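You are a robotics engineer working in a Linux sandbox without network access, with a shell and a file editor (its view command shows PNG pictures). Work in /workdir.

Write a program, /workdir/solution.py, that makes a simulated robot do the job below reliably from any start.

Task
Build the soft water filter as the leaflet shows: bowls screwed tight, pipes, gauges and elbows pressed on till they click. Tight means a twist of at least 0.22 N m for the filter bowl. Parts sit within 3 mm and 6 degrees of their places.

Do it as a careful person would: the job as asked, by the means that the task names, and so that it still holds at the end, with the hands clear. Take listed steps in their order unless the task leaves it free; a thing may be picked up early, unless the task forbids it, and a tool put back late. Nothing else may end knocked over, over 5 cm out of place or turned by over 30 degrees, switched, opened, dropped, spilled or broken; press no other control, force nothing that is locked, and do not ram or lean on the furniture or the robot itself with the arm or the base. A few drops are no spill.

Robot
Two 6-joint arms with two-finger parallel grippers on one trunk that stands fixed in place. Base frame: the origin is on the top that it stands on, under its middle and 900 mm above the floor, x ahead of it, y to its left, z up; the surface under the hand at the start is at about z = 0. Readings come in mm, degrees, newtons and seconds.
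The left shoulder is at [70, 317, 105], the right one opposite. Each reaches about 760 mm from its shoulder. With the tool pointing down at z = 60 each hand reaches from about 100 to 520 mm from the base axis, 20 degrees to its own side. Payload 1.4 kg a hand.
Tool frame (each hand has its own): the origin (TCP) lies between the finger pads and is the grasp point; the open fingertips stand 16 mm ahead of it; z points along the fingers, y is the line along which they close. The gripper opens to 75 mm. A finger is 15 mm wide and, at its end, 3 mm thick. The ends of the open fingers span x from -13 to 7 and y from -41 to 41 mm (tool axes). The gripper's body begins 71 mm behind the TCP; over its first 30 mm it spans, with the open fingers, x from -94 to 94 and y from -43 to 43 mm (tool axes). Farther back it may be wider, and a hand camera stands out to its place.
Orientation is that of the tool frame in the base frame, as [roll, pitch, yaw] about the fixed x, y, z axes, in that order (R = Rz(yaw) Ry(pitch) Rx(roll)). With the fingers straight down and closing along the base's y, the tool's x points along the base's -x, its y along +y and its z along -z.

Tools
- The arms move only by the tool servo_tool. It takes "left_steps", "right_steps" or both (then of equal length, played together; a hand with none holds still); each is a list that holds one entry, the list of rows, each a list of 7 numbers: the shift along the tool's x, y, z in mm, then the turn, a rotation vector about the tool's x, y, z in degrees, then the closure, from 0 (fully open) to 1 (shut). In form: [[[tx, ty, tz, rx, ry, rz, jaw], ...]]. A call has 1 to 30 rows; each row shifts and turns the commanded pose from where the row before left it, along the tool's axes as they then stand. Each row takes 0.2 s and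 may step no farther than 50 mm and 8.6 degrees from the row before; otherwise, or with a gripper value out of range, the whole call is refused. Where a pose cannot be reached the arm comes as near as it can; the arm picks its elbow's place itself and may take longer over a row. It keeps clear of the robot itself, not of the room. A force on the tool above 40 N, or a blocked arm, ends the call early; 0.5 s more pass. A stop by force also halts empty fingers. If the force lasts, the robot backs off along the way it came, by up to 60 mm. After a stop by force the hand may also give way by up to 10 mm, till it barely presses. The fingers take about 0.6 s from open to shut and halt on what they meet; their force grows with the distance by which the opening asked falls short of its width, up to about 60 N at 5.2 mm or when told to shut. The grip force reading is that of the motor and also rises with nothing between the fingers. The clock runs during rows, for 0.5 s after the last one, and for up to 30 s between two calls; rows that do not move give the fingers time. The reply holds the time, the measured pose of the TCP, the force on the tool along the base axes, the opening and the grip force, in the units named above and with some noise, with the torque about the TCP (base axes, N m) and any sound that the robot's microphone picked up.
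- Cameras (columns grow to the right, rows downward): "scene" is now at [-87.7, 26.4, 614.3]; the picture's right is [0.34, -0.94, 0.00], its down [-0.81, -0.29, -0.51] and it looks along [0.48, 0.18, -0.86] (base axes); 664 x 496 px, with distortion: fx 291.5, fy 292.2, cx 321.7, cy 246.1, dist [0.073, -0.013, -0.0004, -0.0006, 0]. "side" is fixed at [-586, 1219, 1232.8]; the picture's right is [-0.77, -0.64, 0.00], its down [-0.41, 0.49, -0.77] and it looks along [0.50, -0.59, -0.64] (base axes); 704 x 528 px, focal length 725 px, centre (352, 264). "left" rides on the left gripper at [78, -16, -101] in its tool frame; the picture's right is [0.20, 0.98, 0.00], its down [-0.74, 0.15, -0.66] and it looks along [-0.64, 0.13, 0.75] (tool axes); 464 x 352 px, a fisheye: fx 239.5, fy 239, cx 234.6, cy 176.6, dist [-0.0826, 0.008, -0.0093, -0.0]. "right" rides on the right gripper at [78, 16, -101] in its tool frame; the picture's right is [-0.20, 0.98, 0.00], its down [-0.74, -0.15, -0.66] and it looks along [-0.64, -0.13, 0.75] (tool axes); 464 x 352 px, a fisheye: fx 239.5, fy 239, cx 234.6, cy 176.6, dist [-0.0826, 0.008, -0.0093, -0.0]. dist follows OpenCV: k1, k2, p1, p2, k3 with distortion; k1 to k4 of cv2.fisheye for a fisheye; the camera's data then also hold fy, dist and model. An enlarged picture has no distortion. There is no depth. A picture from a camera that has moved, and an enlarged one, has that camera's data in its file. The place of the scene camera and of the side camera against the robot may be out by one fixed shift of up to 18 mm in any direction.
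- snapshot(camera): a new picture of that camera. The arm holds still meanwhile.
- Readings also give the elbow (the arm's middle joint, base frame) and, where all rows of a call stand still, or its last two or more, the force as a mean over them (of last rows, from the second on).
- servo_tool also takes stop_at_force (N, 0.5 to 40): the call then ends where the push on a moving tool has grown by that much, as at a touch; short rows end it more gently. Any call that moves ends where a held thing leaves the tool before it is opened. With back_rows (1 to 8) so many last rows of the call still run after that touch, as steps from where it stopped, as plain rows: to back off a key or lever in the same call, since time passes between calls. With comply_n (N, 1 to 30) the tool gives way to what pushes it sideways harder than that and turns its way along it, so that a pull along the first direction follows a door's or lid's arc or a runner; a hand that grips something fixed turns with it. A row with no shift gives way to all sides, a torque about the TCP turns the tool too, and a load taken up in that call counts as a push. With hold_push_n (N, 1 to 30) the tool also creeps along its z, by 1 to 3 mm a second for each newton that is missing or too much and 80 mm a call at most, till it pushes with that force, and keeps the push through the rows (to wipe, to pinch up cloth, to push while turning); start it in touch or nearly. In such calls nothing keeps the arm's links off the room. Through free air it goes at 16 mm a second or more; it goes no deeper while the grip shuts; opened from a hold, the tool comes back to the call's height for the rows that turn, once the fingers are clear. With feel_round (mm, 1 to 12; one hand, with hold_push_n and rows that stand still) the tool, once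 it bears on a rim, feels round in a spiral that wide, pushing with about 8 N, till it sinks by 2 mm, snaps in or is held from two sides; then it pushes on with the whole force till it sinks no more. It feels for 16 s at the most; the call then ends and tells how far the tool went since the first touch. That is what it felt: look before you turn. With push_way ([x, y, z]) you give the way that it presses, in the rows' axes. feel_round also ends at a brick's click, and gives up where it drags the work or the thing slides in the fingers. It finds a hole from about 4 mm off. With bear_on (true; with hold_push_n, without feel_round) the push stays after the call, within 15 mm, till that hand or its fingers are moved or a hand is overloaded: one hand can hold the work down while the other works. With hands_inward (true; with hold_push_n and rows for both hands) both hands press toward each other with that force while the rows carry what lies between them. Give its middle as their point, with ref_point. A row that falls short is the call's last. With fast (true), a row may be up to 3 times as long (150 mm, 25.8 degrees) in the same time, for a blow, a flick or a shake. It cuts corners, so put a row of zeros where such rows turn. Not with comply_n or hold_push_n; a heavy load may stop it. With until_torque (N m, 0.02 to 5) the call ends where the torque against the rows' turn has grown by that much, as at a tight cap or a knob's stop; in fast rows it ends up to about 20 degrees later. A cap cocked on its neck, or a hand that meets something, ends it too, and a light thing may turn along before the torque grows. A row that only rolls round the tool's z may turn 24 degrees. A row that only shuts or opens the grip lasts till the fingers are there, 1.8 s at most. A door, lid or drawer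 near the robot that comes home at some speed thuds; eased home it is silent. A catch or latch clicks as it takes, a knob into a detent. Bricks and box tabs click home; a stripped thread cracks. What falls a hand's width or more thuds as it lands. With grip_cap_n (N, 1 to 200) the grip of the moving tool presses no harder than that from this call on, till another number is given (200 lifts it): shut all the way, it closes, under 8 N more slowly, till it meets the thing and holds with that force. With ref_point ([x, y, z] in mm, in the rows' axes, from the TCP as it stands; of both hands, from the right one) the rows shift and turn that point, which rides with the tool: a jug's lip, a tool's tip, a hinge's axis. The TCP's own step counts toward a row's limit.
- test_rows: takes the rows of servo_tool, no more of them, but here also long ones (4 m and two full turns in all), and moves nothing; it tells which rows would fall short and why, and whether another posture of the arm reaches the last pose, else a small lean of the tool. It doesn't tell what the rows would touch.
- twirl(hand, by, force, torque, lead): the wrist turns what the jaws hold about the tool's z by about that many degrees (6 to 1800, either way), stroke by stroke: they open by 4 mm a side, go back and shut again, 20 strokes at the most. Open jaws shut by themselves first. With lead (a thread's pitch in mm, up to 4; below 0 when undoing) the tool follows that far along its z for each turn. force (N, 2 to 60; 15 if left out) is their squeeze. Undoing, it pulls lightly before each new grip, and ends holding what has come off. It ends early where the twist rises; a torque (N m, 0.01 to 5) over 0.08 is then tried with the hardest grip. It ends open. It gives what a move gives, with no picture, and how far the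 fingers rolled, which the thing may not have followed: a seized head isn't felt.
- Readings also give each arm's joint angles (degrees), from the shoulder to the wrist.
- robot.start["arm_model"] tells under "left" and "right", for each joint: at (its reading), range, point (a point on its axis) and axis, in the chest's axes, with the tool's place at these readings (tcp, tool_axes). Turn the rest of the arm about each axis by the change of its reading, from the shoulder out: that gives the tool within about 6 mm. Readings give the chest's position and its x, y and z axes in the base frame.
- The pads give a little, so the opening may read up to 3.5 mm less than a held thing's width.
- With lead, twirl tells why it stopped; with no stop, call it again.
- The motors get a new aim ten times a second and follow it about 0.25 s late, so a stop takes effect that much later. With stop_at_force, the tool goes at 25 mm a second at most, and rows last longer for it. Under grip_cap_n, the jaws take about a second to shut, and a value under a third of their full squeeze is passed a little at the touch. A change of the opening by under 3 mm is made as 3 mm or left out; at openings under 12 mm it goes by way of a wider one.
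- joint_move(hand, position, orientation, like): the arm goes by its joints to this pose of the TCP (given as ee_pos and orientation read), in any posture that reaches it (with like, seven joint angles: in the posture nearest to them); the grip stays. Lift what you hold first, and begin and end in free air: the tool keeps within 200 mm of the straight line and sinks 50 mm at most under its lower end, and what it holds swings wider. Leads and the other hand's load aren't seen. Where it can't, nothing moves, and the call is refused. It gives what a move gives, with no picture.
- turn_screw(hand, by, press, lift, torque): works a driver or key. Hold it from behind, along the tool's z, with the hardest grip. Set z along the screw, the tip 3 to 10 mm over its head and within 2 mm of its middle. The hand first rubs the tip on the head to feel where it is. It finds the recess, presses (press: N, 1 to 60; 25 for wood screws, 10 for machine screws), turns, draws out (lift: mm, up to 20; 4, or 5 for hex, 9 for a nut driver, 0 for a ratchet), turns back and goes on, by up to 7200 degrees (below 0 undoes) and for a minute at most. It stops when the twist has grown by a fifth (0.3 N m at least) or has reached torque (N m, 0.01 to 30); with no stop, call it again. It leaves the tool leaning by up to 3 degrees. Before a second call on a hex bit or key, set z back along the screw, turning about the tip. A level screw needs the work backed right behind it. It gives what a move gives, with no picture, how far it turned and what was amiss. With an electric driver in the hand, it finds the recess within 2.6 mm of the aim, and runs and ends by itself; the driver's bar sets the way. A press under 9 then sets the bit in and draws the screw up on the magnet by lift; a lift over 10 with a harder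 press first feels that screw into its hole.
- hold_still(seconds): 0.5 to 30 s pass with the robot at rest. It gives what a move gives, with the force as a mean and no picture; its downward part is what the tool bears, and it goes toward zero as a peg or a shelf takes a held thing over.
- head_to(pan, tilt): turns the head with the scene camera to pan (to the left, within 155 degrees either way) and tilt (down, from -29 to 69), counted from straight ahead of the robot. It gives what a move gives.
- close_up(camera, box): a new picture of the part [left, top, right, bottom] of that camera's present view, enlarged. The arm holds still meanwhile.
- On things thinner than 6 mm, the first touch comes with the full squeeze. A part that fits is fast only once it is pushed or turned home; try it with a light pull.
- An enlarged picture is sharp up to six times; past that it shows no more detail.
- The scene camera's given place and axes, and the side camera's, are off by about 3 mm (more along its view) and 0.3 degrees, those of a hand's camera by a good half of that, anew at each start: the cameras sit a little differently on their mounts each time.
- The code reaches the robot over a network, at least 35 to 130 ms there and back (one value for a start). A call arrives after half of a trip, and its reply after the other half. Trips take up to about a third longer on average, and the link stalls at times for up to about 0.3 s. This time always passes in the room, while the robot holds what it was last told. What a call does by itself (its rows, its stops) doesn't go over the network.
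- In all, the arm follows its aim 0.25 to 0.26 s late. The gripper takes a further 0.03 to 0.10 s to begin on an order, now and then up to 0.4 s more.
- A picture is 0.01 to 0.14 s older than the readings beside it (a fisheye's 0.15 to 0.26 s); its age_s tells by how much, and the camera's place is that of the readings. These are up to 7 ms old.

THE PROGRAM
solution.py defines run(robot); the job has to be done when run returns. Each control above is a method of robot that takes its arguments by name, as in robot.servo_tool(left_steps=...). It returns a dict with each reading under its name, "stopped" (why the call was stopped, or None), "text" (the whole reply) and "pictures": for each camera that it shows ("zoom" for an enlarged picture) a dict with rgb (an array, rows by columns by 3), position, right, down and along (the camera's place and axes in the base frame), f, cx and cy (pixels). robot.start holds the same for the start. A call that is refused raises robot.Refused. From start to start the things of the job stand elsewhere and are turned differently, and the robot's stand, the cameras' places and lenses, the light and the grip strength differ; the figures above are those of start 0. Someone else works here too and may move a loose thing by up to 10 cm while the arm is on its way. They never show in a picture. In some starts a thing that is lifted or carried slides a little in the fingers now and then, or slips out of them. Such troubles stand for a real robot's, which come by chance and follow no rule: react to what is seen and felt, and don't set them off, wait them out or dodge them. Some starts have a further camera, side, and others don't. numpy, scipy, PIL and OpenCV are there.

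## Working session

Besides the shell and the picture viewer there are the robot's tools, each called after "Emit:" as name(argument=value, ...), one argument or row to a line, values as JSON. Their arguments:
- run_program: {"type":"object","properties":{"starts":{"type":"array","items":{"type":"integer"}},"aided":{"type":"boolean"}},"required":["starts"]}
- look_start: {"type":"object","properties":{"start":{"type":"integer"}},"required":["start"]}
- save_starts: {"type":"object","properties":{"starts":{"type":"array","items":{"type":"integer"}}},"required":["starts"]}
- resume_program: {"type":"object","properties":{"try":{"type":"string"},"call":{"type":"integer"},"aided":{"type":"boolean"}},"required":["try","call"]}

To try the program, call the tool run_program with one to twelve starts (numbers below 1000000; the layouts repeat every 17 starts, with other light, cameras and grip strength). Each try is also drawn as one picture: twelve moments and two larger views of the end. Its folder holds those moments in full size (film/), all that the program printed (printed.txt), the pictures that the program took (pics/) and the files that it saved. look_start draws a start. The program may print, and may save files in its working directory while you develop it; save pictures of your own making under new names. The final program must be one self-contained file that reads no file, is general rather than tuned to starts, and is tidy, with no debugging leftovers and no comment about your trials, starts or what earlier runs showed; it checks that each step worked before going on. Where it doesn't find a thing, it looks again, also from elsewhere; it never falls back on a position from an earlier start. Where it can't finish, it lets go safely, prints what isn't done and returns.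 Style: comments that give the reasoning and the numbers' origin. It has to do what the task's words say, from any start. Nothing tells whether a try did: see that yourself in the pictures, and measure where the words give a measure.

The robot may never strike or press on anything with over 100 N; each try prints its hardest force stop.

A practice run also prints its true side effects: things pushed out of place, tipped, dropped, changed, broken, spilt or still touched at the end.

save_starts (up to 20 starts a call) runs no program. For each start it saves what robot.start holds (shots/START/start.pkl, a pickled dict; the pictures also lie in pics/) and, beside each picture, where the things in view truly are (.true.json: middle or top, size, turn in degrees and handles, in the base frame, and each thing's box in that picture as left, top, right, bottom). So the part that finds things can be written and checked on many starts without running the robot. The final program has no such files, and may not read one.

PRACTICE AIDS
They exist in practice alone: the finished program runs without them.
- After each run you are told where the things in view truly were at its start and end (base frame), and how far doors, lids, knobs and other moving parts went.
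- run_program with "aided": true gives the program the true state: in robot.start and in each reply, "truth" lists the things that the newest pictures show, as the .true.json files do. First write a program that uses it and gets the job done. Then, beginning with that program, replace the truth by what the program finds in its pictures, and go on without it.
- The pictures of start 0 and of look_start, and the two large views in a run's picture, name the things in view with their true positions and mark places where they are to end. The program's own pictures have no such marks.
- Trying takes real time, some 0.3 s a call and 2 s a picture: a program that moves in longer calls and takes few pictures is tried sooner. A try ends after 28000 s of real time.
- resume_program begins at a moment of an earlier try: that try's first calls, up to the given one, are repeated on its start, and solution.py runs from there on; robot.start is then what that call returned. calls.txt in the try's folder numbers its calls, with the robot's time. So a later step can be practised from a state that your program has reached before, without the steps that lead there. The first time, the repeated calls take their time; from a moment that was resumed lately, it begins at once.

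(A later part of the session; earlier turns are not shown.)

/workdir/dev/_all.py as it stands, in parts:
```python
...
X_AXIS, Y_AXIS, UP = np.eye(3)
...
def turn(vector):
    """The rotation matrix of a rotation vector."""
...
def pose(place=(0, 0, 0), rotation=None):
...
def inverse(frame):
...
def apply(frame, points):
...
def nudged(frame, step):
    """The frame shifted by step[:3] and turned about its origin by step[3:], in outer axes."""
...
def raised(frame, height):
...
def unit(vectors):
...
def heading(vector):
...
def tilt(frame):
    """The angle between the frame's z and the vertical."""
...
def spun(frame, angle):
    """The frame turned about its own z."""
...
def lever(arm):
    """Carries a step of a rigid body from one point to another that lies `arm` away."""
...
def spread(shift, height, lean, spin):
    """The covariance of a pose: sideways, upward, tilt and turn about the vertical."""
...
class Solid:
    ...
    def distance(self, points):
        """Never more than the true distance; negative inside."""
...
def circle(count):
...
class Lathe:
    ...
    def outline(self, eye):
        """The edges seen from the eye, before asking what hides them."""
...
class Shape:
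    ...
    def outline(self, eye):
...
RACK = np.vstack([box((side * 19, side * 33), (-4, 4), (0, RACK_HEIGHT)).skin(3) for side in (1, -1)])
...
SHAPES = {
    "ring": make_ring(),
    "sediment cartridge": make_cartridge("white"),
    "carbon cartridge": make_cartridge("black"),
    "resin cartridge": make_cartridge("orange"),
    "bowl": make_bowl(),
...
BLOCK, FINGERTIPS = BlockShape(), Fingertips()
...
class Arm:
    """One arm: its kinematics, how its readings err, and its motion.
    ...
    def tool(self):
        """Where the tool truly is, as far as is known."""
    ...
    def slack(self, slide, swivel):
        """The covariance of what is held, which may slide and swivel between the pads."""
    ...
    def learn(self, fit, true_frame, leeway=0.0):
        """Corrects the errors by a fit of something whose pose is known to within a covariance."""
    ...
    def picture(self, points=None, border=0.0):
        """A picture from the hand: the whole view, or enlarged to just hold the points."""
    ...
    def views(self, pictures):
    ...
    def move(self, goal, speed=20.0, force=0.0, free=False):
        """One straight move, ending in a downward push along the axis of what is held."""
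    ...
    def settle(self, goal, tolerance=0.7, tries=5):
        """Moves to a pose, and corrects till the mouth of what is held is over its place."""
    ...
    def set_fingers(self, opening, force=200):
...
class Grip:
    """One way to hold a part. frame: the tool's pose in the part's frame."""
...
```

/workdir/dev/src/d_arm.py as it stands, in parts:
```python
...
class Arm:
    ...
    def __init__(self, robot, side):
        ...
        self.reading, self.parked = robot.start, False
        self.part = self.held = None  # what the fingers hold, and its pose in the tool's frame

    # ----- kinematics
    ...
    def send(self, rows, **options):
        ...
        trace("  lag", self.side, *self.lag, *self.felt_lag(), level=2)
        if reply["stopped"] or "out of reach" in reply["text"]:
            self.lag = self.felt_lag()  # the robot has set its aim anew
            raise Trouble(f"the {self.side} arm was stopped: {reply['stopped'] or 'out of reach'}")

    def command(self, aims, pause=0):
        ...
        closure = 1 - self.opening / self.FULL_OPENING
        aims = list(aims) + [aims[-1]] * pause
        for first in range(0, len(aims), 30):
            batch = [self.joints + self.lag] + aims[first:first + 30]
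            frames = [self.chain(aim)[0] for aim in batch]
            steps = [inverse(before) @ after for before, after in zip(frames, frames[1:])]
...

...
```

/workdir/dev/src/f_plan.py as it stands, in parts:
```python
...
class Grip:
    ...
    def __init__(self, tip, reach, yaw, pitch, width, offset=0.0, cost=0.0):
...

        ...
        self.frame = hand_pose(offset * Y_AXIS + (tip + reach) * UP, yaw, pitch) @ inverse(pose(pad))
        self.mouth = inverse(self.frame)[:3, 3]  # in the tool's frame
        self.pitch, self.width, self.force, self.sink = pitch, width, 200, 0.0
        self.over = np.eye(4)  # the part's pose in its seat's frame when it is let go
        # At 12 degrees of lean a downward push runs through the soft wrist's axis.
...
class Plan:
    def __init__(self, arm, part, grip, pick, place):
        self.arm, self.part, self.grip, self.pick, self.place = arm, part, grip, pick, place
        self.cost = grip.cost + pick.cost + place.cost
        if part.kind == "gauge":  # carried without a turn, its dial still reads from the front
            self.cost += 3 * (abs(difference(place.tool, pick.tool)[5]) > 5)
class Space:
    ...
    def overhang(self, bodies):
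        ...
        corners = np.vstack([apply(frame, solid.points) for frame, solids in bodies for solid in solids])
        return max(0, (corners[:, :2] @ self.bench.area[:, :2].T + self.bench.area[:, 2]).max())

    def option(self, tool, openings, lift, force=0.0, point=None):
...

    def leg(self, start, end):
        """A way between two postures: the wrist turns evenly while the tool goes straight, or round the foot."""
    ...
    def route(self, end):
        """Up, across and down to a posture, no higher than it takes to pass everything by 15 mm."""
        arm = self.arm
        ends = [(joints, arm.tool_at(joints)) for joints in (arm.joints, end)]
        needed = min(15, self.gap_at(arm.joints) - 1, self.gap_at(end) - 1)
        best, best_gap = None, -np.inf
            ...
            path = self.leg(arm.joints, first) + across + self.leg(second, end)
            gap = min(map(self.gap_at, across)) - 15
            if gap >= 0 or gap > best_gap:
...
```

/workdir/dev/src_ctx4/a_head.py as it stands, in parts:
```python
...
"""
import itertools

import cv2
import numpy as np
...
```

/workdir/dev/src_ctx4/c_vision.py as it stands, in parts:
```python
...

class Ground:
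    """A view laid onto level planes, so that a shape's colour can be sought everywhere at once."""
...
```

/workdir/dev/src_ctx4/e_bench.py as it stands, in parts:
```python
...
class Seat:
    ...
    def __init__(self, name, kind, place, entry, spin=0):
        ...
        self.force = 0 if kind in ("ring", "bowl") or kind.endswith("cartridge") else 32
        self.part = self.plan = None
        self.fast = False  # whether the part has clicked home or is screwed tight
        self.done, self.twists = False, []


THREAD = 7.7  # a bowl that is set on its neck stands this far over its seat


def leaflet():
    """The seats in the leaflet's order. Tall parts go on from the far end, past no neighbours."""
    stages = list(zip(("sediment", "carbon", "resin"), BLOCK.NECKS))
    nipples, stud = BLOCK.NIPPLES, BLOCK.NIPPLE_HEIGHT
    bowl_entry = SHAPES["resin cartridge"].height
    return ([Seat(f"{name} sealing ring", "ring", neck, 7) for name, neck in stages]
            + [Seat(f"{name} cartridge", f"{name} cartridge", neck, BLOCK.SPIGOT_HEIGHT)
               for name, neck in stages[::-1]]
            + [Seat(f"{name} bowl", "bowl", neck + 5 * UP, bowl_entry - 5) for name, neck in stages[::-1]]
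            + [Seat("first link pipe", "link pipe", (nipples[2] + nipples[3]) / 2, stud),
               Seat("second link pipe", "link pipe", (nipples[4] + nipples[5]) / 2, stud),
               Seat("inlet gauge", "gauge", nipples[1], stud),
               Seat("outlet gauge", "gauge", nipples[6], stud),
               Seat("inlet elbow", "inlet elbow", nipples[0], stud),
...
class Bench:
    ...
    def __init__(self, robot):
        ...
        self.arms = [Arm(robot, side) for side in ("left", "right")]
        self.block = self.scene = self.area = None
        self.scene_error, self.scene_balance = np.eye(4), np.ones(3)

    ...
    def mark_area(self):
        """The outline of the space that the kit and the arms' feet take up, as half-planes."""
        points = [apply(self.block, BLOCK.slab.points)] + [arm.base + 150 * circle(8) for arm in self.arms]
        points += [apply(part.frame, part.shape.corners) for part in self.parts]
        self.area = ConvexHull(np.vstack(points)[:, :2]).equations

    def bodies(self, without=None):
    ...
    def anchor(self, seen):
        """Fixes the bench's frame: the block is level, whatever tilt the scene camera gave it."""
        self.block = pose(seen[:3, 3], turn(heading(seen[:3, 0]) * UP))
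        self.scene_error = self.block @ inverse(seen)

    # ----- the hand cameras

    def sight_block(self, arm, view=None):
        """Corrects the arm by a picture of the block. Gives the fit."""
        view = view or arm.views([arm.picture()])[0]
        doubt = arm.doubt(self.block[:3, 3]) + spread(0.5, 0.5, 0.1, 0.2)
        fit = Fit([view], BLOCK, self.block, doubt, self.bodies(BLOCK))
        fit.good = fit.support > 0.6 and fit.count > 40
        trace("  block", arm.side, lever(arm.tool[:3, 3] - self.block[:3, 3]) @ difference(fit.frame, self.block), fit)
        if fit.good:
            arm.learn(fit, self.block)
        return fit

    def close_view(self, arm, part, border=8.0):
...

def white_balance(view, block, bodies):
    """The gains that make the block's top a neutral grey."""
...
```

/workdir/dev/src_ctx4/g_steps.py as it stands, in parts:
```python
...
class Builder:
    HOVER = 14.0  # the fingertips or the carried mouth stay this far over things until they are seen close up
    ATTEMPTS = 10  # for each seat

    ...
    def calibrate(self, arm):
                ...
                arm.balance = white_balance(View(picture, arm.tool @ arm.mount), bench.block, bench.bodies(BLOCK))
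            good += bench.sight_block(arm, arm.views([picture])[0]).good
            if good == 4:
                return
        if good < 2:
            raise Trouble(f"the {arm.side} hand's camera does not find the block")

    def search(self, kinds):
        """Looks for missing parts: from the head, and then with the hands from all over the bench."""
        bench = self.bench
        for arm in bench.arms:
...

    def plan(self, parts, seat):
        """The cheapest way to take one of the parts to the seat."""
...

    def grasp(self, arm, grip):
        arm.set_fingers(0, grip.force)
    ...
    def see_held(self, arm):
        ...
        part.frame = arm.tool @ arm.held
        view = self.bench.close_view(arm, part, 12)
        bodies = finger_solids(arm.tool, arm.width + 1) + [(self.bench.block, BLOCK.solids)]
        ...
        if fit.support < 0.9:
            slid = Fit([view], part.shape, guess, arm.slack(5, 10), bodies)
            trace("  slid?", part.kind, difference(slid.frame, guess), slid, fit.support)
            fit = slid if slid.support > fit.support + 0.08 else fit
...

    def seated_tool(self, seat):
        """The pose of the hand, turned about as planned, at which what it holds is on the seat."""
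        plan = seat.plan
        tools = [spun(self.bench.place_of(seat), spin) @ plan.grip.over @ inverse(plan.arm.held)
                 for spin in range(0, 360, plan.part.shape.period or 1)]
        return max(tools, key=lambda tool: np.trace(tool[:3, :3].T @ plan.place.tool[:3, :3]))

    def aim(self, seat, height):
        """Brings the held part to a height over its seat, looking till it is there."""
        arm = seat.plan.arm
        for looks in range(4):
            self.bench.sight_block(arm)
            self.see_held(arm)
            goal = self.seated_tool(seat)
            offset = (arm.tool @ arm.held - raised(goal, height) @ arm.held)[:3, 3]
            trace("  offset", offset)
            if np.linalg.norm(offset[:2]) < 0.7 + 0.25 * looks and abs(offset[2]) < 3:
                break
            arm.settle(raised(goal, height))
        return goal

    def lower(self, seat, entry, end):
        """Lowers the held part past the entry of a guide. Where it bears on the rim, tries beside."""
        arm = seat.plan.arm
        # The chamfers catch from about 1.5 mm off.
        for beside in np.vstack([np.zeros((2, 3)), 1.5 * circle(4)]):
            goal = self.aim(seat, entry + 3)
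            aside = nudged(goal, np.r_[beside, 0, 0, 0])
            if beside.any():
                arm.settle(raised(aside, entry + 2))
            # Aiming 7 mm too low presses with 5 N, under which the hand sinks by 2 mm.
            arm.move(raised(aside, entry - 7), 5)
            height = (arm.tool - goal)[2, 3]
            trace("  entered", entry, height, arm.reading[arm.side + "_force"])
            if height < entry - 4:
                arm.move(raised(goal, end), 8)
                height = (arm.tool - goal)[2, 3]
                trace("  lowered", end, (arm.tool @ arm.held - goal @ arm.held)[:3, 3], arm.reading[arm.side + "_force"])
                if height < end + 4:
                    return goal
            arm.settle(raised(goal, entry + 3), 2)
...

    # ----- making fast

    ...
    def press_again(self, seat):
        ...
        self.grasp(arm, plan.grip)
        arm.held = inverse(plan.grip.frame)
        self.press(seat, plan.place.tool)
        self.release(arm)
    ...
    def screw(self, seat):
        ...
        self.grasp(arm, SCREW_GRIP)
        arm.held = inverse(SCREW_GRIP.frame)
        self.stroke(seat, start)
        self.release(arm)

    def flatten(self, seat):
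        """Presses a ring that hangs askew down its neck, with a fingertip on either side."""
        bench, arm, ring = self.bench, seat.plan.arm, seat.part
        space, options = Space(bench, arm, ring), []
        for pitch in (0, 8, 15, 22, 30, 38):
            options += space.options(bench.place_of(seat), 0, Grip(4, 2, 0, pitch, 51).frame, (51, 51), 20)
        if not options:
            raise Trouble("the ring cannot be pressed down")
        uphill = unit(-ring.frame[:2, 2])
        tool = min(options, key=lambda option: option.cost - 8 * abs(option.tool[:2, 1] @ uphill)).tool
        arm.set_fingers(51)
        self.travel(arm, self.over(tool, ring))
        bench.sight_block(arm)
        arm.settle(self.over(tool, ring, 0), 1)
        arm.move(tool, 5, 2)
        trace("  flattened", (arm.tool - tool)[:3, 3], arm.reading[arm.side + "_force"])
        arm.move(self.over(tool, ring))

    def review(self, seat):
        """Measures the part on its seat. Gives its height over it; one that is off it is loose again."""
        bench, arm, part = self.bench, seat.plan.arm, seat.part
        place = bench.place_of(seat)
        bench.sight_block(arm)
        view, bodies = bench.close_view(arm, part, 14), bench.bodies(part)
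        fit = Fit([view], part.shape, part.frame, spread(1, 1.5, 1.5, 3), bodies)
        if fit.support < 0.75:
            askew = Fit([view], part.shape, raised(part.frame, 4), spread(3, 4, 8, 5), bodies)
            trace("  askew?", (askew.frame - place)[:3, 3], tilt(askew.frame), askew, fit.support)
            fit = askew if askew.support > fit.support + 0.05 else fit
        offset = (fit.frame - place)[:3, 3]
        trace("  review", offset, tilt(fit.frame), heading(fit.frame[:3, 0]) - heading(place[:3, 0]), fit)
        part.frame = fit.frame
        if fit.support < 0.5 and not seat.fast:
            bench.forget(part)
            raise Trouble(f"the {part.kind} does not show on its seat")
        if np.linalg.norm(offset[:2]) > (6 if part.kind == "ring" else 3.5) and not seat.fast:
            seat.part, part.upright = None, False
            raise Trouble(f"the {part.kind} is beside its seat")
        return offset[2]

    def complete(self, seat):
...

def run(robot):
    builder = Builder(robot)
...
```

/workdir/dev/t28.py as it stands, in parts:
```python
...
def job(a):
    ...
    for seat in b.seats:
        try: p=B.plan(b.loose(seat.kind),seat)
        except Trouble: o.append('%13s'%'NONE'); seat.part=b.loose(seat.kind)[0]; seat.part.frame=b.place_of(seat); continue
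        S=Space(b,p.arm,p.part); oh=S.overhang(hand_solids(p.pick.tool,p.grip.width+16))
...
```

```bash
cd /workdir/dev && cp -r src src_ctx5 && cat > /tmp/ed1.py <<'EOF'
from sub import sub
sub('a_head.py','import itertools\n','import itertools\nimport re\n')
sub('c_vision.py','''class Ground:''','''def best_fit(view, shape, guesses, covariance, bodies):
    """The best supported of the fits from several guesses; one that shows little counts less."""
    return max((Fit([view], shape, guess, covariance, bodies) for guess in guesses),
               key=lambda fit: fit.support * min(1, fit.count / 30))


class Ground:''')
sub('d_arm.py','''        if reply["stopped"] or "out of reach" in reply["text"]:
            self.lag = self.felt_lag()  # the robot has set its aim anew
            raise Trouble(f"the {self.side} arm was stopped: {reply['stopped'] or 'out of reach'}")
''','''        short = max(map(float, re.findall(r"short by ([\\d.]+) mm", reply["text"])), default=0)
        if reply["stopped"] or short > 6:
            self.lag = self.felt_lag()  # the robot may have set its aim anew
            raise Trouble(f"the {self.side} arm was stopped: {reply['stopped'] or 'out of reach'}")
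''','''        aims = list(aims) + [aims[-1]] * pause
        for first in range(0, len(aims), 30):
            batch = [self.joints + self.lag] + aims[first:first + 30]
''','''        rows = [self.joints + self.lag]
        for aim in [*aims, *[aims[-1]] * pause]:
            # A row may be 50 mm and 8.6 degrees long.
            step = difference(self.chain(aim)[0], self.chain(rows[-1])[0])
            count = int(max(np.linalg.norm(step[:3]) / 45, np.linalg.norm(step[3:]) / 8)) + 1
            rows += list(np.linspace(rows[-1], aim, count + 1)[1:])
        for first in range(0, len(rows) - 1, 30):
            batch = rows[first:first + 31]
''','''        self.part = self.held = None  # what the fingers hold, and its pose in the tool's frame
''','''        self.part = self.grip = self.held = None  # what the fingers hold, how, and its pose in the tool
''')
EOF
python3 /tmp/ed1.py; grep -n "Seat\b\|upright" src/*.py | cut -c1-150; python3 - <<'EOF'
import json,glob
d=json.load(open(glob.glob('/workdir/shots/0/**/*scene*.true.json',recursive=True)[0]))
d=d if isinstance(d,list) else d['things']
for t in d: print(t)
EOF
```

```text
src/b_shapes.py:177:    """An upright of a pipe."""
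src/e_bench.py:5:class Seat:
src/e_bench.py:26:    return ([Seat(f"{name} sealing ring", "ring", neck, 7) for name, neck in stages]
src/e_bench.py:27:            + [Seat(f"{name} cartridge", f"{name} cartridge", neck, BLOCK.SPIGOT_HEIGHT)
src/e_bench.py:29:            + [Seat(f"{name} bowl", "bowl", neck + 5 * UP, bowl_entry - 5) for name, neck in stages[::-1]]
src/e_bench.py:30:            + [Seat("first link pipe", "link pipe", (nipples[2] + nipples[3]) / 2, stud),
src/e_bench.py:31:               Seat("second link pipe", "link pipe", (nipples[4] + nipples[5]) / 2, stud),
src/e_bench.py:32:               Seat("inlet gauge", "gauge", nipples[1], stud),
src/e_bench.py:33:               Seat("outlet gauge", "gauge", nipples[6], stud),
src/e_bench.py:34:               Seat("inlet elbow", "inlet elbow", nipples[0], stud),
src/e_bench.py:35:               Seat("outlet elbow", "outlet elbow", nipples[7], stud, spin=180)])
src/e_bench.py:39:    """A part as it was last seen. One that stands on the board is known to be upright."""
src/e_bench.py:42:        self.kind, self.shape, self.frame, self.upright = kind, SHAPES[kind], frame, True
src/f_plan.py:42:# Nearly upright, so that the hand can go far round the bowl.
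src/g_steps.py:128:        leeway = spread(shift, 0.8, 0.5, spin) if part.upright else spread(shift, shift, 3, spin)
src/g_steps.py:137:        part.frame = level(arm.tool @ seen) if part.upright else arm.tool @ seen
src/g_steps.py:318:        upright = pose((*axis[:2, 3], seat.part.frame[2, 3]), turn(heading(axis[:3, 3] - arm.base) * UP))
src/g_steps.py:319:        starts = [spun(upright, angle) @ SCREW_GRIP.frame for angle in (80, 60, 40, 20)]
src/g_steps.py:372:            seat.part, part.upright = None, False
src/g_steps.py:407:        seat.part.upright, seat.part = False, None
{'name': 'filter block', 'centre': [301.0, 186.0, 35.0], 'size': [320.0, 140.0, 52.0], 'yaw': -89.0, 'tilt': 0, 'foot_top_z': [9.0, 61.0], 'box': [239, 184, 382, 269]}
{'name': 'sealing ring', 'centre': [312.0, -148.0, 19.0], 'size': [58.0, 58.0, 5.0], 'yaw': -89.0, 'tilt': 0, 'foot_top_z': [16.0, 21.0], 'box': [437, 252, 464, 275]}
{'name': 'sediment cartridge', 'centre': [310.0, 487.0, 47.0], 'size': [38.0, 36.0, 75.0], 'yaw': -89.0, 'tilt': 0, 'foot_top_z': [9.0, 84.0], 'box': [189, 166, 215, 198]}
{'name': 'sealing ring', 'centre': [313.0, -233.0, 19.0], 'size': [58.0, 58.0, 5.0], 'yaw': -89.0, 'tilt': 0, 'foot_top_z': [16.0, 21.0], 'box': [477, 263, 506, 287]}
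{'name': 'carbon cartridge', 'centre': [308.0, 572.0, 47.0], 'size': [38.0, 36.0, 75.0], 'yaw': -89.0, 'tilt': 0, 'foot_top_z': [9.0, 84.0], 'box': [163, 157, 186, 189]}
{'name': 'sealing ring', 'centre': [413.0, -232.0, 19.0], 'size': [58.0, 58.0, 5.0], 'yaw': -89.0, 'tilt': 0, 'foot_top_z': [16.0, 21.0], 'box': [480, 228, 507, 249]}
{'name': 'resin cartridge', 'centre': [312.0, 402.0, 47.0], 'size': [38.0, 36.0, 75.0], 'yaw': -89.0, 'tilt': 0, 'foot_top_z': [9.0, 84.0], 'box': [220, 174, 244, 206]}
{'name': 'filter bowl', 'centre': [407.0, 403.0, 55.0], 'size': [57.0, 57.0, 92.0], 'yaw': -89.0, 'tilt': 0, 'foot_top_z': [9.0, 101.0], 'box': [233, 142, 262, 183]}
{'name': 'filter bowl', 'centre': [405.0, 488.0, 55.0], 'size': [57.0, 57.0, 92.0], 'yaw': -89.0, 'tilt': 0, 'foot_top_z': [9.0, 101.0], 'box': [203, 134, 235, 175]}
{'name': 'filter bowl', 'centre': [403.0, 573.0, 55.0], 'size': [57.0, 57.0, 92.0], 'yaw': -89.0, 'tilt': 0, 'foot_top_z': [9.0, 101.0], 'box': [173, 126, 208, 168]}
{'name': 'inlet elbow', 'centre': [209.0, 562.0, 26.0], 'size': [33.0, 18.0, 34.0], 'yaw': -89.0, 'tilt': 0, 'foot_top_z': [9.0, 43.0]}
{'name': 'outlet elbow', 'centre': [223.0, -233.0, 26.0], 'size': [33.0, 18.0, 34.0], 'yaw': -89.0, 'tilt': 0, 'foot_top_z': [9.0, 43.0], 'box': [478, 302, 503, 316]}
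{'name': 'pressure gauge', 'centre': [210.0, 485.0, 27.0], 'size': [34.0, 34.0, 36.0], 'yaw': -89.0, 'tilt': 0, 'foot_top_z': [9.0, 45.0], 'box': [175, 207, 190, 224]}
{'name': 'link pipe', 'centre': [211.0, 407.0, 25.0], 'size': [50.0, 18.0, 32.0], 'yaw': -89.0, 'tilt': 0, 'foot_top_z': [9.0, 41.0], 'box': [201, 218, 224, 234]}
{'name': 'pressure gauge', 'centre': [222.0, -155.0, 27.0], 'size': [34.0, 34.0, 36.0], 'yaw': -89.0, 'tilt': 0, 'foot_top_z': [9.0, 45.0], 'box': [442, 287, 462, 305]}
{'name': 'link pipe', 'centre': [412.0, -142.0, 25.0], 'size': [50.0, 18.0, 32.0], 'yaw': -89.0, 'tilt': 0, 'foot_top_z': [9.0, 41.0], 'box': [442, 218, 468, 235]}Traceback (most recent call last):
  File "/tmp/ed1.py", line 1, in <module>
    from sub import sub
ModuleNotFoundError: No module named 'sub'
```

```bash
cd /workdir/dev && python3 sh.py 23 24 143p 145p 170p 172p 199p 201p 165p 194p 243p 7p 8p 9p
```

```text
(no output)
```

View /workdir/m.png

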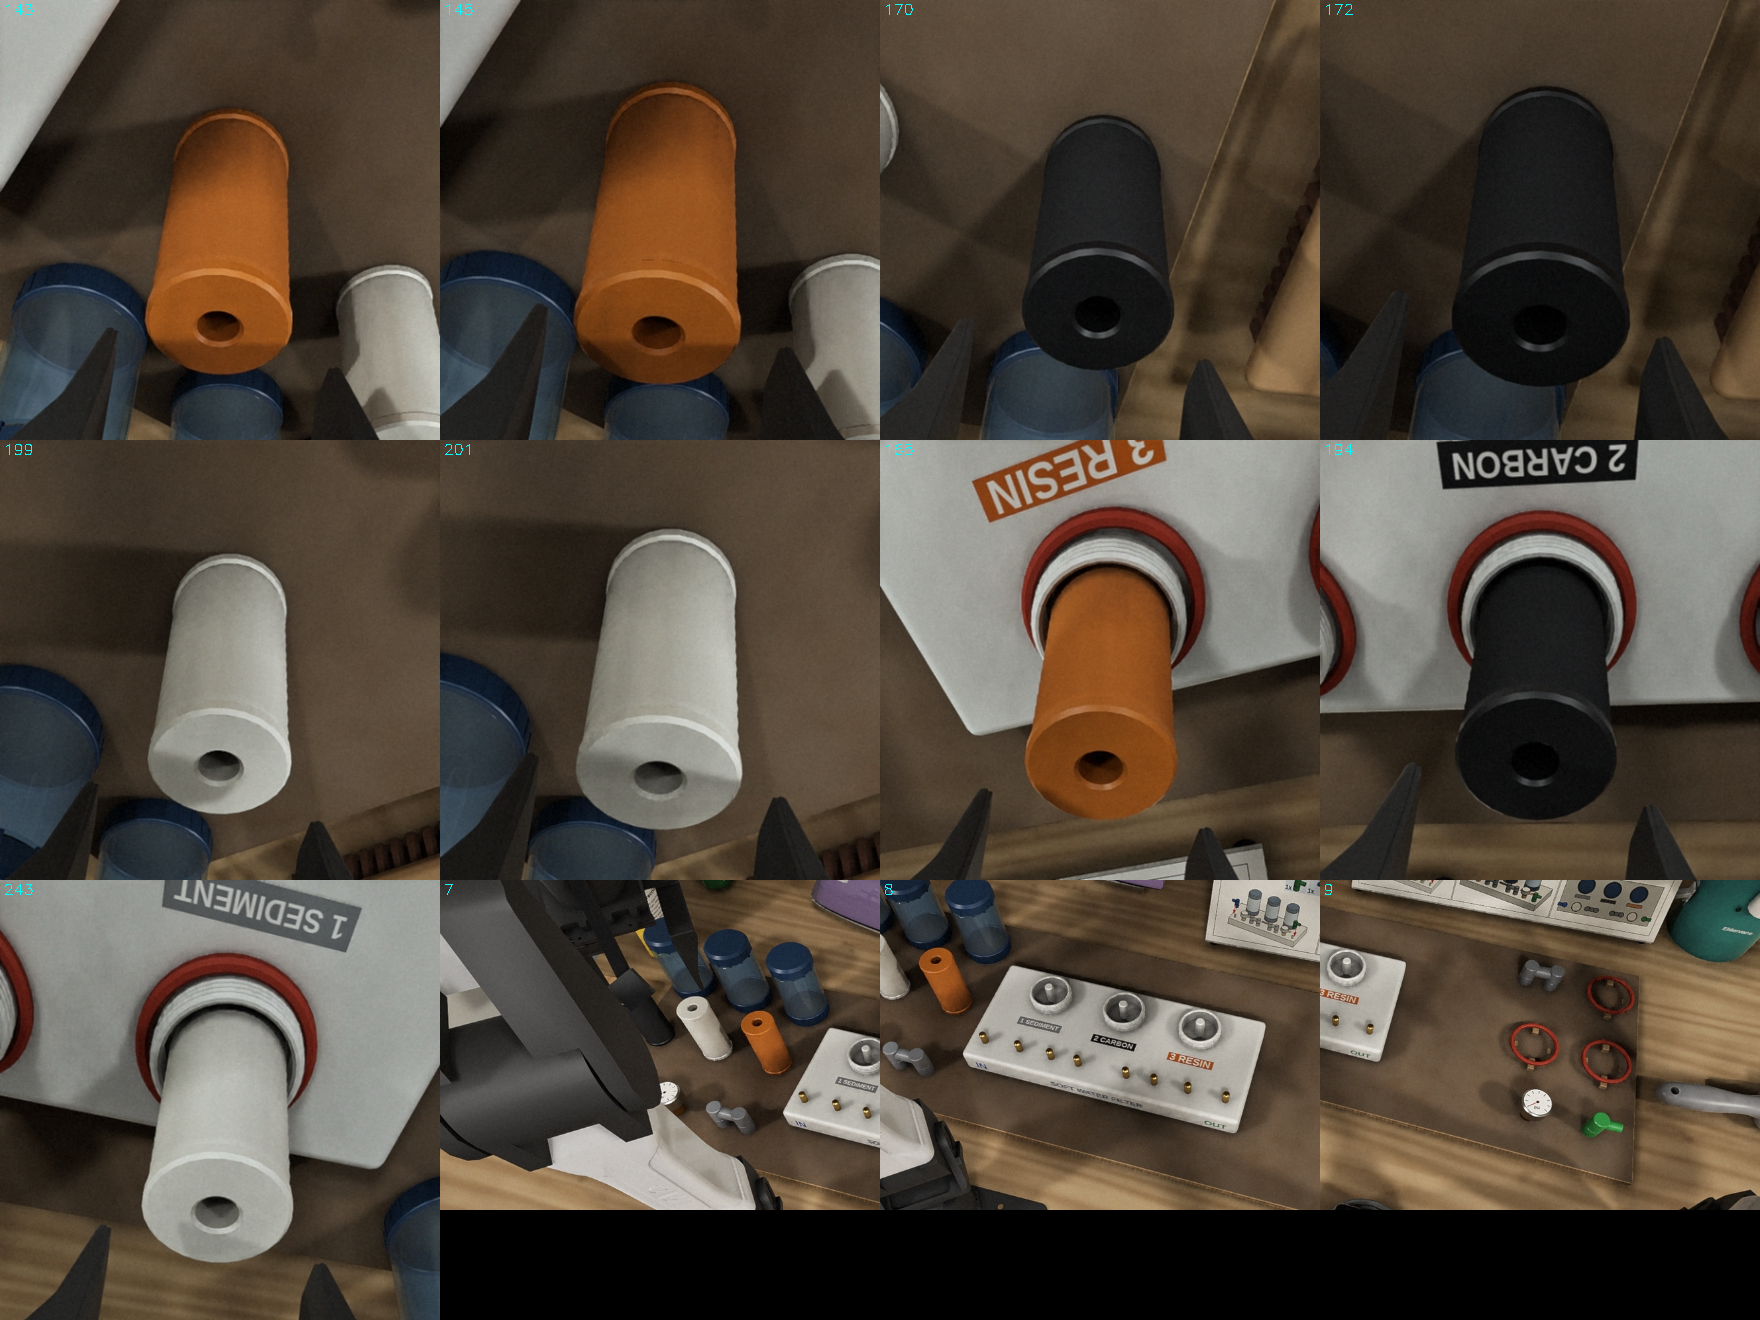

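```bash
cd /workdir/dev && PYTHONPATH=. python3 /tmp/ed1.py && cat > /tmp/ed2.py <<'EOF'
from sub import sub
sub('e_bench.py','''        self.part = self.plan = None
        self.fast = False  # whether the part has clicked home or is screwed tight
        self.done, self.twists = False, []

''','''        self.part = self.plan = None
        self.fast = False  # whether the part has clicked home or is screwed tight
        self.done, self.twists, self.cost = False, [], 0.0
        self.period = SHAPES[kind].period  # the part may be turned by any multiple of this

    def letting_go(self, grip):
        """The part's pose in the seat's frame when the fingers open."""
        return grip.over


class Spot(Seat):
    """A free place on the board, where a part can be put aside, turned in any way."""

    def __init__(self, kind, local, cost):
        super().__init__("free spot", kind, (0, 0, 0), 0)
        self.local, self.cost, self.force, self.period = local, cost, 0, 0

    def letting_go(self, grip):
        return pose(max(0, 1 - grip.tip) * UP)  # fingers that pass a ring must not meet the board

''','''        self.block = self.scene = self.area = None
''','''        self.block = self.scene = self.area = self.kit = None
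        self.block_astray = False
''','''        """The outline of the space that the kit and the arms' feet take up, as half-planes."""
        points = [apply(self.block, BLOCK.slab.points)] + [arm.base + 150 * circle(8) for arm in self.arms]
        points += [apply(part.frame, part.shape.corners) for part in self.parts]
        self.area = ConvexHull(np.vstack(points)[:, :2]).equations
''','''        """The outline of the kit, under which the board is sure to lie, and that with the arms' feet."""
        points = [apply(self.block, BLOCK.slab.points)]
        points += [apply(part.frame, part.shape.corners) for part in self.parts]
        feet = [arm.base + 150 * circle(8) for arm in self.arms]
        self.kit, self.area = (ConvexHull(np.vstack(group)[:, :2]).equations for group in (points, points + feet))

    def spots(self, part, seat):
        """Where a part could stand meanwhile: roomy places that are handy for the seat's nearer arm."""
        base = min((arm.base for arm in self.arms), key=lambda base: np.linalg.norm(base - self.place_of(seat)[:3, 3]))
        things = [apply(self.block, BLOCK.skin)] + [apply(rack, RACK) for rack in self.racks]
        things = np.vstack(things + [apply(other.frame, other.shape.skin) for other in self.parts if other is not part])
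        spots = []
        for x, y in itertools.product(range(-120, 150, 30), range(-450, 451, 30)):
            local = pose((x, y, -BLOCK.THICKNESS))
            place = (self.block @ local)[:2, 3]
            if BLOCK.slab.distance(local[:3, 3] + 5 * UP) > 0 and outside(self.kit, place) < -30:
                room = np.linalg.norm(things[:, :2] - place, axis=1).min()
                if room > 45:  # a bowl, with 15 mm to spare
                    cost = ((np.linalg.norm(place - base[:2]) - 320) / 80) ** 2 + (max(0, 80 - room) / 25) ** 2
                    spots.append(Spot(part.kind, local, cost))
        return sorted(spots, key=lambda spot: spot.cost)
''','''        """Fixes the bench's frame: the block is level, whatever tilt the scene camera gave it."""
        self.block = pose(seen[:3, 3], turn(heading(seen[:3, 0]) * UP))
        self.scene_error = self.block @ inverse(seen)
''','''        """Fixes the bench's frame: the block is level, whatever tilt the scene camera gave it.

        If the block is later found elsewhere, what sits on it goes along.
        """
        block = pose(seen[:3, 3], turn(heading(seen[:3, 0]) * UP))
        if self.block is None:
            self.block, self.scene_error = block, block @ inverse(seen)
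        elif np.abs(difference(block, self.block)[[0, 1, 5]] * (1, 1, 3)).max() > 3:
            block[2, 3] = self.block[2, 3]
            for seat in self.seats:
                if seat.part:
                    seat.part.frame = block @ inverse(self.block) @ seat.part.frame
            for arm in self.arms:
                arm.covariance[Arm.BASE, Arm.BASE] += spread(3, 0, 0, 0.3)
            self.block = block
        self.block_astray = False
''','''        """Corrects the arm by a picture of the block. Gives the fit."""
        view = view or arm.views([arm.picture()])[0]
        doubt = arm.doubt(self.block[:3, 3]) + spread(0.5, 0.5, 0.1, 0.2)
        fit = Fit([view], BLOCK, self.block, doubt, self.bodies(BLOCK))
        fit.good = fit.support > 0.6 and fit.count > 40
        trace("  block", arm.side, lever(arm.tool[:3, 3] - self.block[:3, 3]) @ difference(fit.frame, self.block), fit)
        if fit.good:
            arm.learn(fit, self.block)
        return fit
''','''        """Corrects the arm by a picture of the block. Tells whether enough of it showed."""
        view = view or arm.views([arm.picture()])[0]
        doubt = arm.doubt(self.block[:3, 3]) + spread(0.5, 0.5, 0.1, 0.2)
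        for widening in (1, 2, 4, 8):
            fit = Fit([view], BLOCK, self.block, widening * doubt, self.bodies(BLOCK))
            trace("  block", arm.side, lever(arm.tool[:3, 3] - self.block[:3, 3]) @ difference(fit.frame, self.block), fit)
            if fit.support > 0.75 and fit.count > 20 * widening:
                arm.learn(fit, self.block)
                return True
            if fit.seen < 0.15:
                return False
        self.block_astray = True
        raise Trouble("the block is not where it was")
''','''def white_balance(''','''def outside(outline, points):
    """How far points lie beyond a convex outline that is given as half-planes."""
    return (points[..., :2] @ outline[:, :2].T + outline[:, 2]).max()


def white_balance(''')

sub('f_plan.py','''self.pitch, self.width, self.force, self.sink = pitch, width, 200, 0.0
''','''self.tip, self.pitch, self.width, self.force, self.sink = tip, pitch, width, 200, 0.0
''','''    def __init__(self, arm, part, grip, pick, place):
        self.arm, self.part, self.grip, self.pick, self.place = arm, part, grip, pick, place
        self.cost = grip.cost + pick.cost + place.cost
''','''    """Which arm takes which part, with which grip and poses, to which seat."""

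    def __init__(self, arm, part, grip, pick, seat, place):
        self.arm, self.part, self.grip, self.pick, self.seat, self.place = arm, part, grip, pick, seat, place
        self.cost, self.tries = grip.cost + pick.cost + seat.cost + place.cost, 0
''','''        return max(0, (corners[:, :2] @ self.bench.area[:, :2].T + self.bench.area[:, 2]).max())
''','''        return max(0, outside(self.bench.area, corners))
''','''    def leg(self''','''    def picks(self, part, grip):
        return self.options(part.frame, part.shape.period, grip.frame, (grip.width + 14, grip.width), 12)

    def places(self, seat, grip, held):
        """The poses of the hand at which a part, held like that, is on a seat."""
        return self.options(self.bench.place_of(seat), seat.period, seat.letting_go(grip) @ inverse(held),
                            (grip.width + 10, grip.width), max(12, seat.entry + 4), seat.force, held[:3, 3])

    def leg(self''','''        self.mouth = inverse(self.frame)[:3, 3]  # in the tool's frame
''','''        self.held = inverse(self.frame)  # the part's pose in the tool's frame
''','''        """Up, across and down to a posture, no higher than it takes to pass everything by 15 mm."""
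        arm = self.arm
''','''        """Up, across and down to a posture, no higher than it takes to pass everything well."""
        arm = self.arm
        clearance = 25 if arm.part else 15  # a part may slide down between the fingers
''','min(15, self.gap_at(arm.joints)','min(clearance, self.gap_at(arm.joints)','across)) - 15','across)) - clearance')
EOF
PYTHONPATH=. python3 /tmp/ed2.py
```

```text
(no output)
```

```bash
cd /workdir/dev && cat > /tmp/ed3.py <<'EOF'
from sub import sub
s=open('/workdir/dev/src/g_steps.py').read()
def between(a,b): 
    i=s.index(a); return s[i:s.index(b,i)]
sub('g_steps.py',
'''    HOVER = 14.0  # the fingertips or the carried mouth stay this far over things until they are seen close up
''','''    HOVER = 14.0  # the fingertips stay this far over things until they are seen close up
''',
'''            good += bench.sight_block(arm, arm.views([picture])[0]).good
            if good == 4:
                return
        if good < 2:
''','''            try:
                good += bench.sight_block(arm, arm.views([picture])[0])
            except Trouble:
                continue
            if good == 4:
                break
        bench.block_astray = False
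        if good < 2:
''',
between('    def plan(self','    def grasp('),
'''    def plan(self, parts, seats, choices):
        """The cheapest way to take one of the parts to one of the seats with one of the grips, or None."""
        bench, plans = self.bench, []
        for arm in bench.arms:
            spaces = {part: Space(bench, arm, part) for part in parts}
            for grip, (part, space) in itertools.product(choices, spaces.items()):
                picks = space.picks(part, grip)
                for seat in seats if picks else ():
                    places = space.places(seat, grip, grip.held)
                    plans += [Plan(arm, part, grip, pick, seat, place) for pick in picks for place in places]
        return min(plans, key=lambda plan: plan.cost, default=None)

    def inspect(self, arm, part, shift):
        """Measures a loose part from close by. One that rests on the board also corrects the arm."""
        bench, shape, expected = self.bench, part.shape, part.frame
        spin = 8 if shape.period else 0.01
        leeway = spread(shift, 0.8, 0.5, spin) if part.resting else spread(shift, shift, 3, spin)
        view, bodies = bench.close_view(arm, part, 8 + 2 * shift), bench.bodies(part)
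        doubt = arm.doubt(expected[:3, 3])
        fit = Fit([view], shape, expected, leeway + doubt, bodies)
        if fit.support < 0.9:  # it may be turned or shifted further than was thought
            wide = leeway + spread(6, 0, 0, spin)
            guesses = [spun(expected, angle) for angle in range(0, shape.period or 1, 30)]
            other = best_fit(view, shape, guesses, wide + doubt, bodies)
            trace("  other?", difference(other.frame, expected), other, fit.support)
            if other.support > fit.support + 0.08:
                fit, leeway, expected = other, wide, nudged(expected, difference(other.frame, expected) * (0, 0, 0, 0, 0, 1))
        trace("  inspect", part.kind, difference(fit.frame, part.frame), fit.frame[:3, 3], fit)
        if fit.quality < 0.4:
            bench.forget(part)
            raise Trouble(f"the {part.kind} is not where it was")
        seen, before = inverse(arm.tool) @ fit.frame, part.frame
        arm.learn(fit, expected, leeway)
        part.frame = level(arm.tool @ seen) if part.resting else arm.tool @ seen
        if np.abs(difference(part.frame, before) / (12, 12, 12, 15, 15, 20)).max() > 1:
            raise Trouble(f"the {part.kind} lies otherwise than planned for")

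    def pick(self, plan):
        bench, arm, part, grip = self.bench, plan.arm, plan.part, plan.grip
        trace("SEAT", plan.seat.name, arm.side, part.frame[:3, 3], "pitch", grip.pitch, "yaw", heading(plan.pick.tool[:3, 1]) - 90, heading(plan.place.tool[:3, 1]) - 90, "cost", grip.cost, plan.pick.cost, plan.place.cost)
        plan.seat.plan, part.frame = plan, plan.pick.tool @ grip.held
        self.travel(arm, self.over(plan.pick.tool, part))
        arm.set_fingers(grip.width + 16)
        bench.sight_block(arm)
        self.inspect(arm, part, 4)
        arm.settle(self.over(part.frame @ grip.frame, part, 2), 2)
        self.inspect(arm, part, 1.5)
        arm.settle(raised(part.frame @ grip.frame, grip.sink), 1)
        if grip.sink:
            arm.move(raised(part.frame @ grip.frame, -grip.sink), 5)
        self.grasp(arm, grip)
        arm.part, arm.grip, arm.held = part, grip, inverse(arm.tool) @ part.frame
        self.see_held(arm)
        arm.move(raised(arm.tool, 20))

''',
between('''            slid = Fit([view], part.shape, guess, arm.slack(5, 10)''','''            trace("  slid?"'''),
'''            slid = best_fit(view, part.shape, [raised(guess, -drop) for drop in (0, 8, 16, 24)], arm.slack(4, 8), bodies)
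''',
'''close_view(arm, part, 12)''','''close_view(arm, part, 16)''',
between('    def seated_tool(','    # ----- making fast'),
'''    def seated_tool(self, seat):
        """The pose of the hand, turned about as planned, at which what it holds is on the seat."""
        plan = seat.plan
        tools = [spun(self.bench.place_of(seat), spin) @ seat.letting_go(plan.grip) @ inverse(plan.arm.held)
                 for spin in range(0, 360, seat.period or 1)]
        return max(tools, key=lambda tool: np.trace(tool[:3, :3].T @ plan.place.tool[:3, :3]))

    def carry(self, seat):
        """Takes the held part to where it hangs well over its seat."""
        arm = seat.plan.arm
        self.travel(arm, raised(self.seated_tool(seat), seat.entry + 22))
        if not arm.grip.fits(arm.width):
            raise Trouble(f"the {seat.kind} has slipped out")

    def aim(self, seat, height):
        """Brings the held part to a height over its seat, looking till it is there."""
        arm = seat.plan.arm
        for looks in range(4):
            self.see_held(arm)
            self.bench.sight_block(arm)
            goal = self.seated_tool(seat)
            offset = (arm.tool @ arm.held - raised(goal, height) @ arm.held)[:3, 3]
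            trace("  offset", offset)
            if np.linalg.norm(offset[:2]) < 0.7 + 0.25 * looks and abs(offset[2]) < 3:
                break
            arm.settle(raised(goal, height))
        return goal

    def lower(self, seat, entry, end):
        """Lowers the held part past the entry of a guide. Where it bears on the rim, tries beside."""
        arm = seat.plan.arm
        # The chamfers catch from about 1.5 mm off.
        for beside in np.vstack([np.zeros((2, 3)), 1.5 * circle(4), 2.8 * circle(8)]):
            goal = self.aim(seat, entry + 3)
            aside = nudged(goal, np.r_[beside, 0, 0, 0])
            if beside.any():
                arm.settle(raised(aside, entry + 2))
            # Aiming 7 mm too low presses with 5 N, under which the hand sinks by 2 mm.
            arm.move(raised(aside, entry - 7), 5)
            height = (arm.tool - goal)[2, 3]
            trace("  entered", entry, height, arm.reading[arm.side + "_force"])
            if height < entry - 4:
                arm.move(raised(goal, end), 8)
                height = (arm.tool - goal)[2, 3]
                trace("  lowered", end, (arm.tool @ arm.held - goal @ arm.held)[:3, 3], arm.reading[arm.side + "_force"])
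                if height < end + 4:
                    return goal
            arm.settle(raised(goal, entry + 3), 2)
        raise Trouble(f"the {seat.kind} does not go on")

    def hook(self, seat):
        """Lowers the ring's far side just beyond the neck and draws it back against the neck.

        The side that is held is then clear of the rim, and falls when the fingers open.
        """
        arm = seat.plan.arm
        goal = self.aim(seat, seat.entry + 3)
        beyond = np.r_[unit((goal @ arm.held - goal)[:3, 3] * (1, 1, 0)), 0, 0, 0]
        arm.settle(nudged(goal, 1.5 * beyond), 1, 3)
        trace("  hooked", (arm.tool @ arm.held - goal @ arm.held)[:3, 3], beyond[:2])
        arm.move(nudged(goal, -2.5 * beyond), 3)
        trace("  drawn", (arm.tool @ arm.held - goal @ arm.held)[:3, 3])

    def set_on(self, seat):
        """Carries the held part to its seat, sets it on and makes it fast as far as one grip does."""
        arm = seat.plan.arm
        self.carry(seat)
        if seat.kind == "ring":
            self.hook(seat)
        elif seat.kind == "bowl":
            self.lower(seat, seat.entry, THREAD + 3)
            goal = self.aim(seat, THREAD + 3)
        else:
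            goal = self.lower(seat, seat.entry, 0)
        seat.part, arm.part = arm.part, None
        seat.part.frame = self.bench.place_of(seat)
        if seat.kind == "bowl":
            seat.part.frame = raised(seat.part.frame, THREAD)
            arm.move(raised(goal, THREAD - 1), 5, 2)
            self.stroke(seat, raised(goal, THREAD - 1))
        elif seat.force:
            self.press(seat, goal)
        self.release(arm)
        arm.move(self.over(arm.tool, seat.part))

    def set_down(self, spot):
        """Carries the held part to a free spot and stands it there."""
        arm, part = spot.plan.arm, spot.plan.arm.part
        self.carry(spot)
        self.see_held(arm)
        self.bench.sight_block(arm)
        goal = self.seated_tool(spot)
        arm.settle(raised(goal, 5), 2)
        arm.move(raised(goal, -2), 4)
        self.release(arm)
        part.frame, part.resting = level(part.frame), True
        part.frame[2, 3] = self.bench.board
        arm.move(self.over(arm.tool, part))

    def replan(self, arm, seats):
        """A plan that takes the held part, as it now sits in the fingers, to the first seat that can be reached."""
        space = Space(self.bench, arm)
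        for seat in seats:
            places = space.places(seat, arm.grip, arm.held)
            if places:
                place = min(places, key=lambda place: place.cost)
                seat.plan = Plan(arm, arm.part, arm.grip, place, seat, place)
                return seat.plan
        return None

    def put_aside(self, arm, seat):
        plan = self.replan(arm, self.bench.spots(arm.part, seat))
        if not plan:
            raise Trouble(f"there is no room to put the {arm.part.kind} down")
        self.set_down(plan.seat)

    def bring_near(self, part, seat):
        """Moves a part that no hand can take straight to its seat to a spot from which one can."""
        spots = self.bench.spots(part, seat)
        for first in range(0, len(spots), 6):
            plan = self.plan([part], spots[first:first + 6], grips(part.kind))
            if plan:
                self.pick(plan)
                return self.set_down(plan.seat)
        raise Trouble(f"no hand can take the {part.kind}")

    def fetch(self, seat):
        """Ends with a part for the seat in a hand, and with a plan for taking it there."""
        bench = self.bench
        for arm in bench.arms:
            if arm.part:
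                if seat.tries % 3 and self.replan(arm, [seat]):
                    return
                self.put_aside(arm, seat)
        if any(map(bench.missing, SHAPES)):
            self.search(SHAPES)
        parts = bench.loose(seat.kind)
        # A part that went astray may lie on the seat itself, so no other one goes there meanwhile.
        if not parts or seat.plan and bench.missing(seat.kind):
            raise Trouble(f"a {seat.kind} is not to be seen")
        parts = [part for part in parts if not part.resting] or parts
        plan = self.plan(parts, [seat], grips(seat.kind))
        if not plan:
            self.bring_near(min(parts, key=lambda part: np.linalg.norm(part.middle - bench.block[:3, 3])), seat)
            return self.fetch(seat)
        self.pick(plan)

''',
'''        arm.held = inverse(plan.grip.frame)
''','''        arm.held = plan.grip.held
''','''        arm.held = inverse(SCREW_GRIP.frame)
''','''        arm.held = SCREW_GRIP.held
''',
between('    def flatten(','def run('),
'''    def flatten(self, seat):
        """A ring that hangs askew has its high side on the neck's rim, and a gap at its low side.

        The shut fingers push the low side in, which frees the high side, and then press that down.
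        """
        bench, ring = self.bench, seat.part
        place = bench.place_of(seat)[:3, 3]
        frame = pose(place, turn((heading(ring.frame[:3, 2]) - 90) * UP))  # y points to the low side
        start = 39 + np.linalg.norm((ring.frame[:3, 3] - place)[:2])
        # (y, height) of the fingertips, which together are 6 mm thick; the ring's radius is 29.
        stations = [(start, 36), (start, 2.5), (28.5, 2.5), (35, 2.5), (35, 36), (-27, 36), (-27, 22), (-27, 6), (-29, 36)]
        ways = []
        for arm, yaw, pitch in itertools.product(bench.arms, (0, 180), (0, 8, 15, 22, 30)):
            space = Space(bench, arm, ring)
            tools = [frame @ Grip(height, 2, yaw, pitch, 0, y).frame for y, height in stations]
            options = [space.option(tools[number], (0, 0), 20) for number in (1, 6)]
            if all(options):
                ways.append((sum(option.cost for option in options), arm, tools))
        if not ways:
            raise Trouble("the ring cannot be pressed down")
        _, arm, tools = min(ways, key=lambda way: way[0])
        self.travel(arm, tools[0])
        arm.set_fingers(0, 15)
        bench.sight_block(arm)
        for number, tool in enumerate(tools):
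            if number in (2, 7):  # in touch with the ring
                arm.move(tool, 4)
            else:
                arm.settle(tool, 1 if number in (1, 6) else 3)
            trace("  station", number, (arm.tool - tool)[:3, 3], arm.reading[arm.side + "_force"])
        return arm

    def review(self, seat, arm):
        """Measures the part on its seat. Gives its height over it; one that is off it is loose again."""
        bench, part = self.bench, seat.part
        place, ring = bench.place_of(seat), seat.kind == "ring"
        # A ring may hang with one side on the rim, 16 degrees askew.
        guesses = [nudged(place, np.r_[0, 0, 7.7, 16 * axis]) for axis in circle(6)] if ring else [raised(place, 4)]
        needed = 0.8 if ring else 0.5
        for rise in (0, 30):
            if rise:
                arm.move(raised(arm.tool, rise))
            bench.sight_block(arm)
            view, bodies = bench.close_view(arm, part, 14), bench.bodies(part)
            fit = Fit([view], part.shape, place if ring else part.frame, spread(1, 1.5, 1.5, 3), bodies)
            if fit.support < needed + 0.15:
                askew = best_fit(view, part.shape, guesses, spread(4, 4, 6, 5), bodies)
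                trace("  askew?", (askew.frame - place)[:3, 3], tilt(askew.frame), askew, fit.support)
                fit = askew if askew.support > fit.support + 0.05 else fit
            offset = (fit.frame - place)[:3, 3]
            trace("  review", offset, tilt(fit.frame), heading(fit.frame[:3, 0]) - heading(place[:3, 0]), fit)
            if fit.support > needed:
                break
        else:
            if seat.fast:
                return 0
            bench.forget(part)
            raise Trouble(f"the {part.kind} does not show on its seat")
        part.frame = fit.frame
        if np.linalg.norm(offset[:2]) > (15 if ring else 3.5) and not seat.fast:
            seat.part, part.resting = None, False
            raise Trouble(f"the {part.kind} is beside its seat")
        return offset[2]

    def complete(self, seat):
        """Takes up the work on a seat from whatever state it is in."""
        if seat.part:
            self.travel(seat.plan.arm, self.over(seat.plan.place.tool, seat.part))
        else:
            self.fetch(seat)
            self.set_on(seat)
        arm = seat.plan.arm
        for rounds_left in range(16 if seat.kind == "bowl" else 3, -1, -1):
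            height = self.review(seat, arm)
            seated = height < 2.2 and tilt(seat.part.frame) < 4.5
            if seat.kind == "bowl":
                seat.done = seat.fast = seat.fast and seated
            else:
                seat.done = seat.fast if seat.force else seated
            if seat.done:
                return arm.move(self.over(arm.tool, seat.part))
            if not rounds_left:
                break
            if seat.kind == "bowl":
                self.screw(seat)
            elif seat.kind == "ring":
                arm = self.flatten(seat)
            elif seat.force:
                self.press_again(seat)
            else:
                break
        seat.part.resting, seat.part = False, None
        raise Trouble(f"the {seat.name} does not sit as it should")

    # ----- the whole job

    def recover(self):
        """After trouble, a hand that has lost its part opens, and an empty one draws back."""
        bench = self.bench
        for arm in bench.arms:
            if arm.part:
                arm.set_fingers(0, arm.grip.force)
                if not arm.grip.fits(arm.width):
                    bench.forget(arm.part)
                    arm.part = None
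            if not arm.parked:
                if not arm.part:
                    self.release(arm)
                arm.move(raised(arm.tool, 30))
        if bench.block_astray:
            for arm in bench.arms:
                self.park(arm)
            self.locate_block()

    def work_on(self, seat):
        for seat.tries in range(self.ATTEMPTS):
            try:
                if seat.tries:
                    self.recover()
                return self.complete(seat)
            except Trouble as trouble:
                print(f"{seat.name}: {trouble}")

    def build(self):
        """Works through the leaflet. A step that fails ends the work, since the later ones build on it."""
        self.prepare()
        for seat in self.bench.seats:
            checkpoint(self, seat.name)
            self.work_on(seat)
            if not seat.done:
                self.recover()
                for arm in self.bench.arms:
                    if arm.part:
                        self.put_aside(arm, seat)
                break
        for arm in self.bench.arms:
            self.park(arm)


''')
sub('e_bench.py','''One that stands on the board is known to be upright."""''','''Of one that rests on the board, height and tilt are known."""''','self.frame, self.upright = kind','self.frame, self.resting = kind',
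'self.done, self.twists, self.cost = False, [], 0.0','self.done, self.twists, self.tries, self.cost = False, [], 0, 0.0')
EOF
PYTHONPATH=. python3 /tmp/ed3.py && sed -i 's/try: p=B.plan(b.loose(seat.kind),seat)/p=B.plan(b.loose(seat.kind),[seat],grips(seat.kind))/; s/except Trouble: o.append/if not p: o.append/' t28.py && time python3 t28.py "(13,)" "(None,1)"
```

```text
13 None [287. 182.] l22 1.6 2.9  0|r30 1.7 2.7  3|r38 1.7 2.9  7|l15 0.0 0.0  0|l30 2.1 0.0 28|l15 0.0 0.0  0|l38 0.1 0.1  4|l38 0.1 0.1  4|l45 2.3 0.1 31|l22 1.7 1.8  0|r38 0.1 1.7  3|l38 0.0 1.4  0|l30 0.0 2.4  0|l38 2.3 5.1 30|r15 0.4 1.4  2
13 1 [287. 182.] l22 1.6 2.8  0|r30 1.6 2.7  0|r38 1.7 2.9  7|l15 0.0 0.0  0|l30 2.1 0.0 28|l15 0.0 0.0  0|l38 0.1 0.1  4|l38 0.1 0.1  4|l45 2.3 0.1 31|l22 0.5 3.5  0|r38 0.1 1.6  3|l38 0.0 1.1  0|l30 0.1 2.3  0|l38 2.3 6.8 30|l30 0.0 3.5  0
real	2m45.539s
user	5m26.272s
sys	0m0.164s
```

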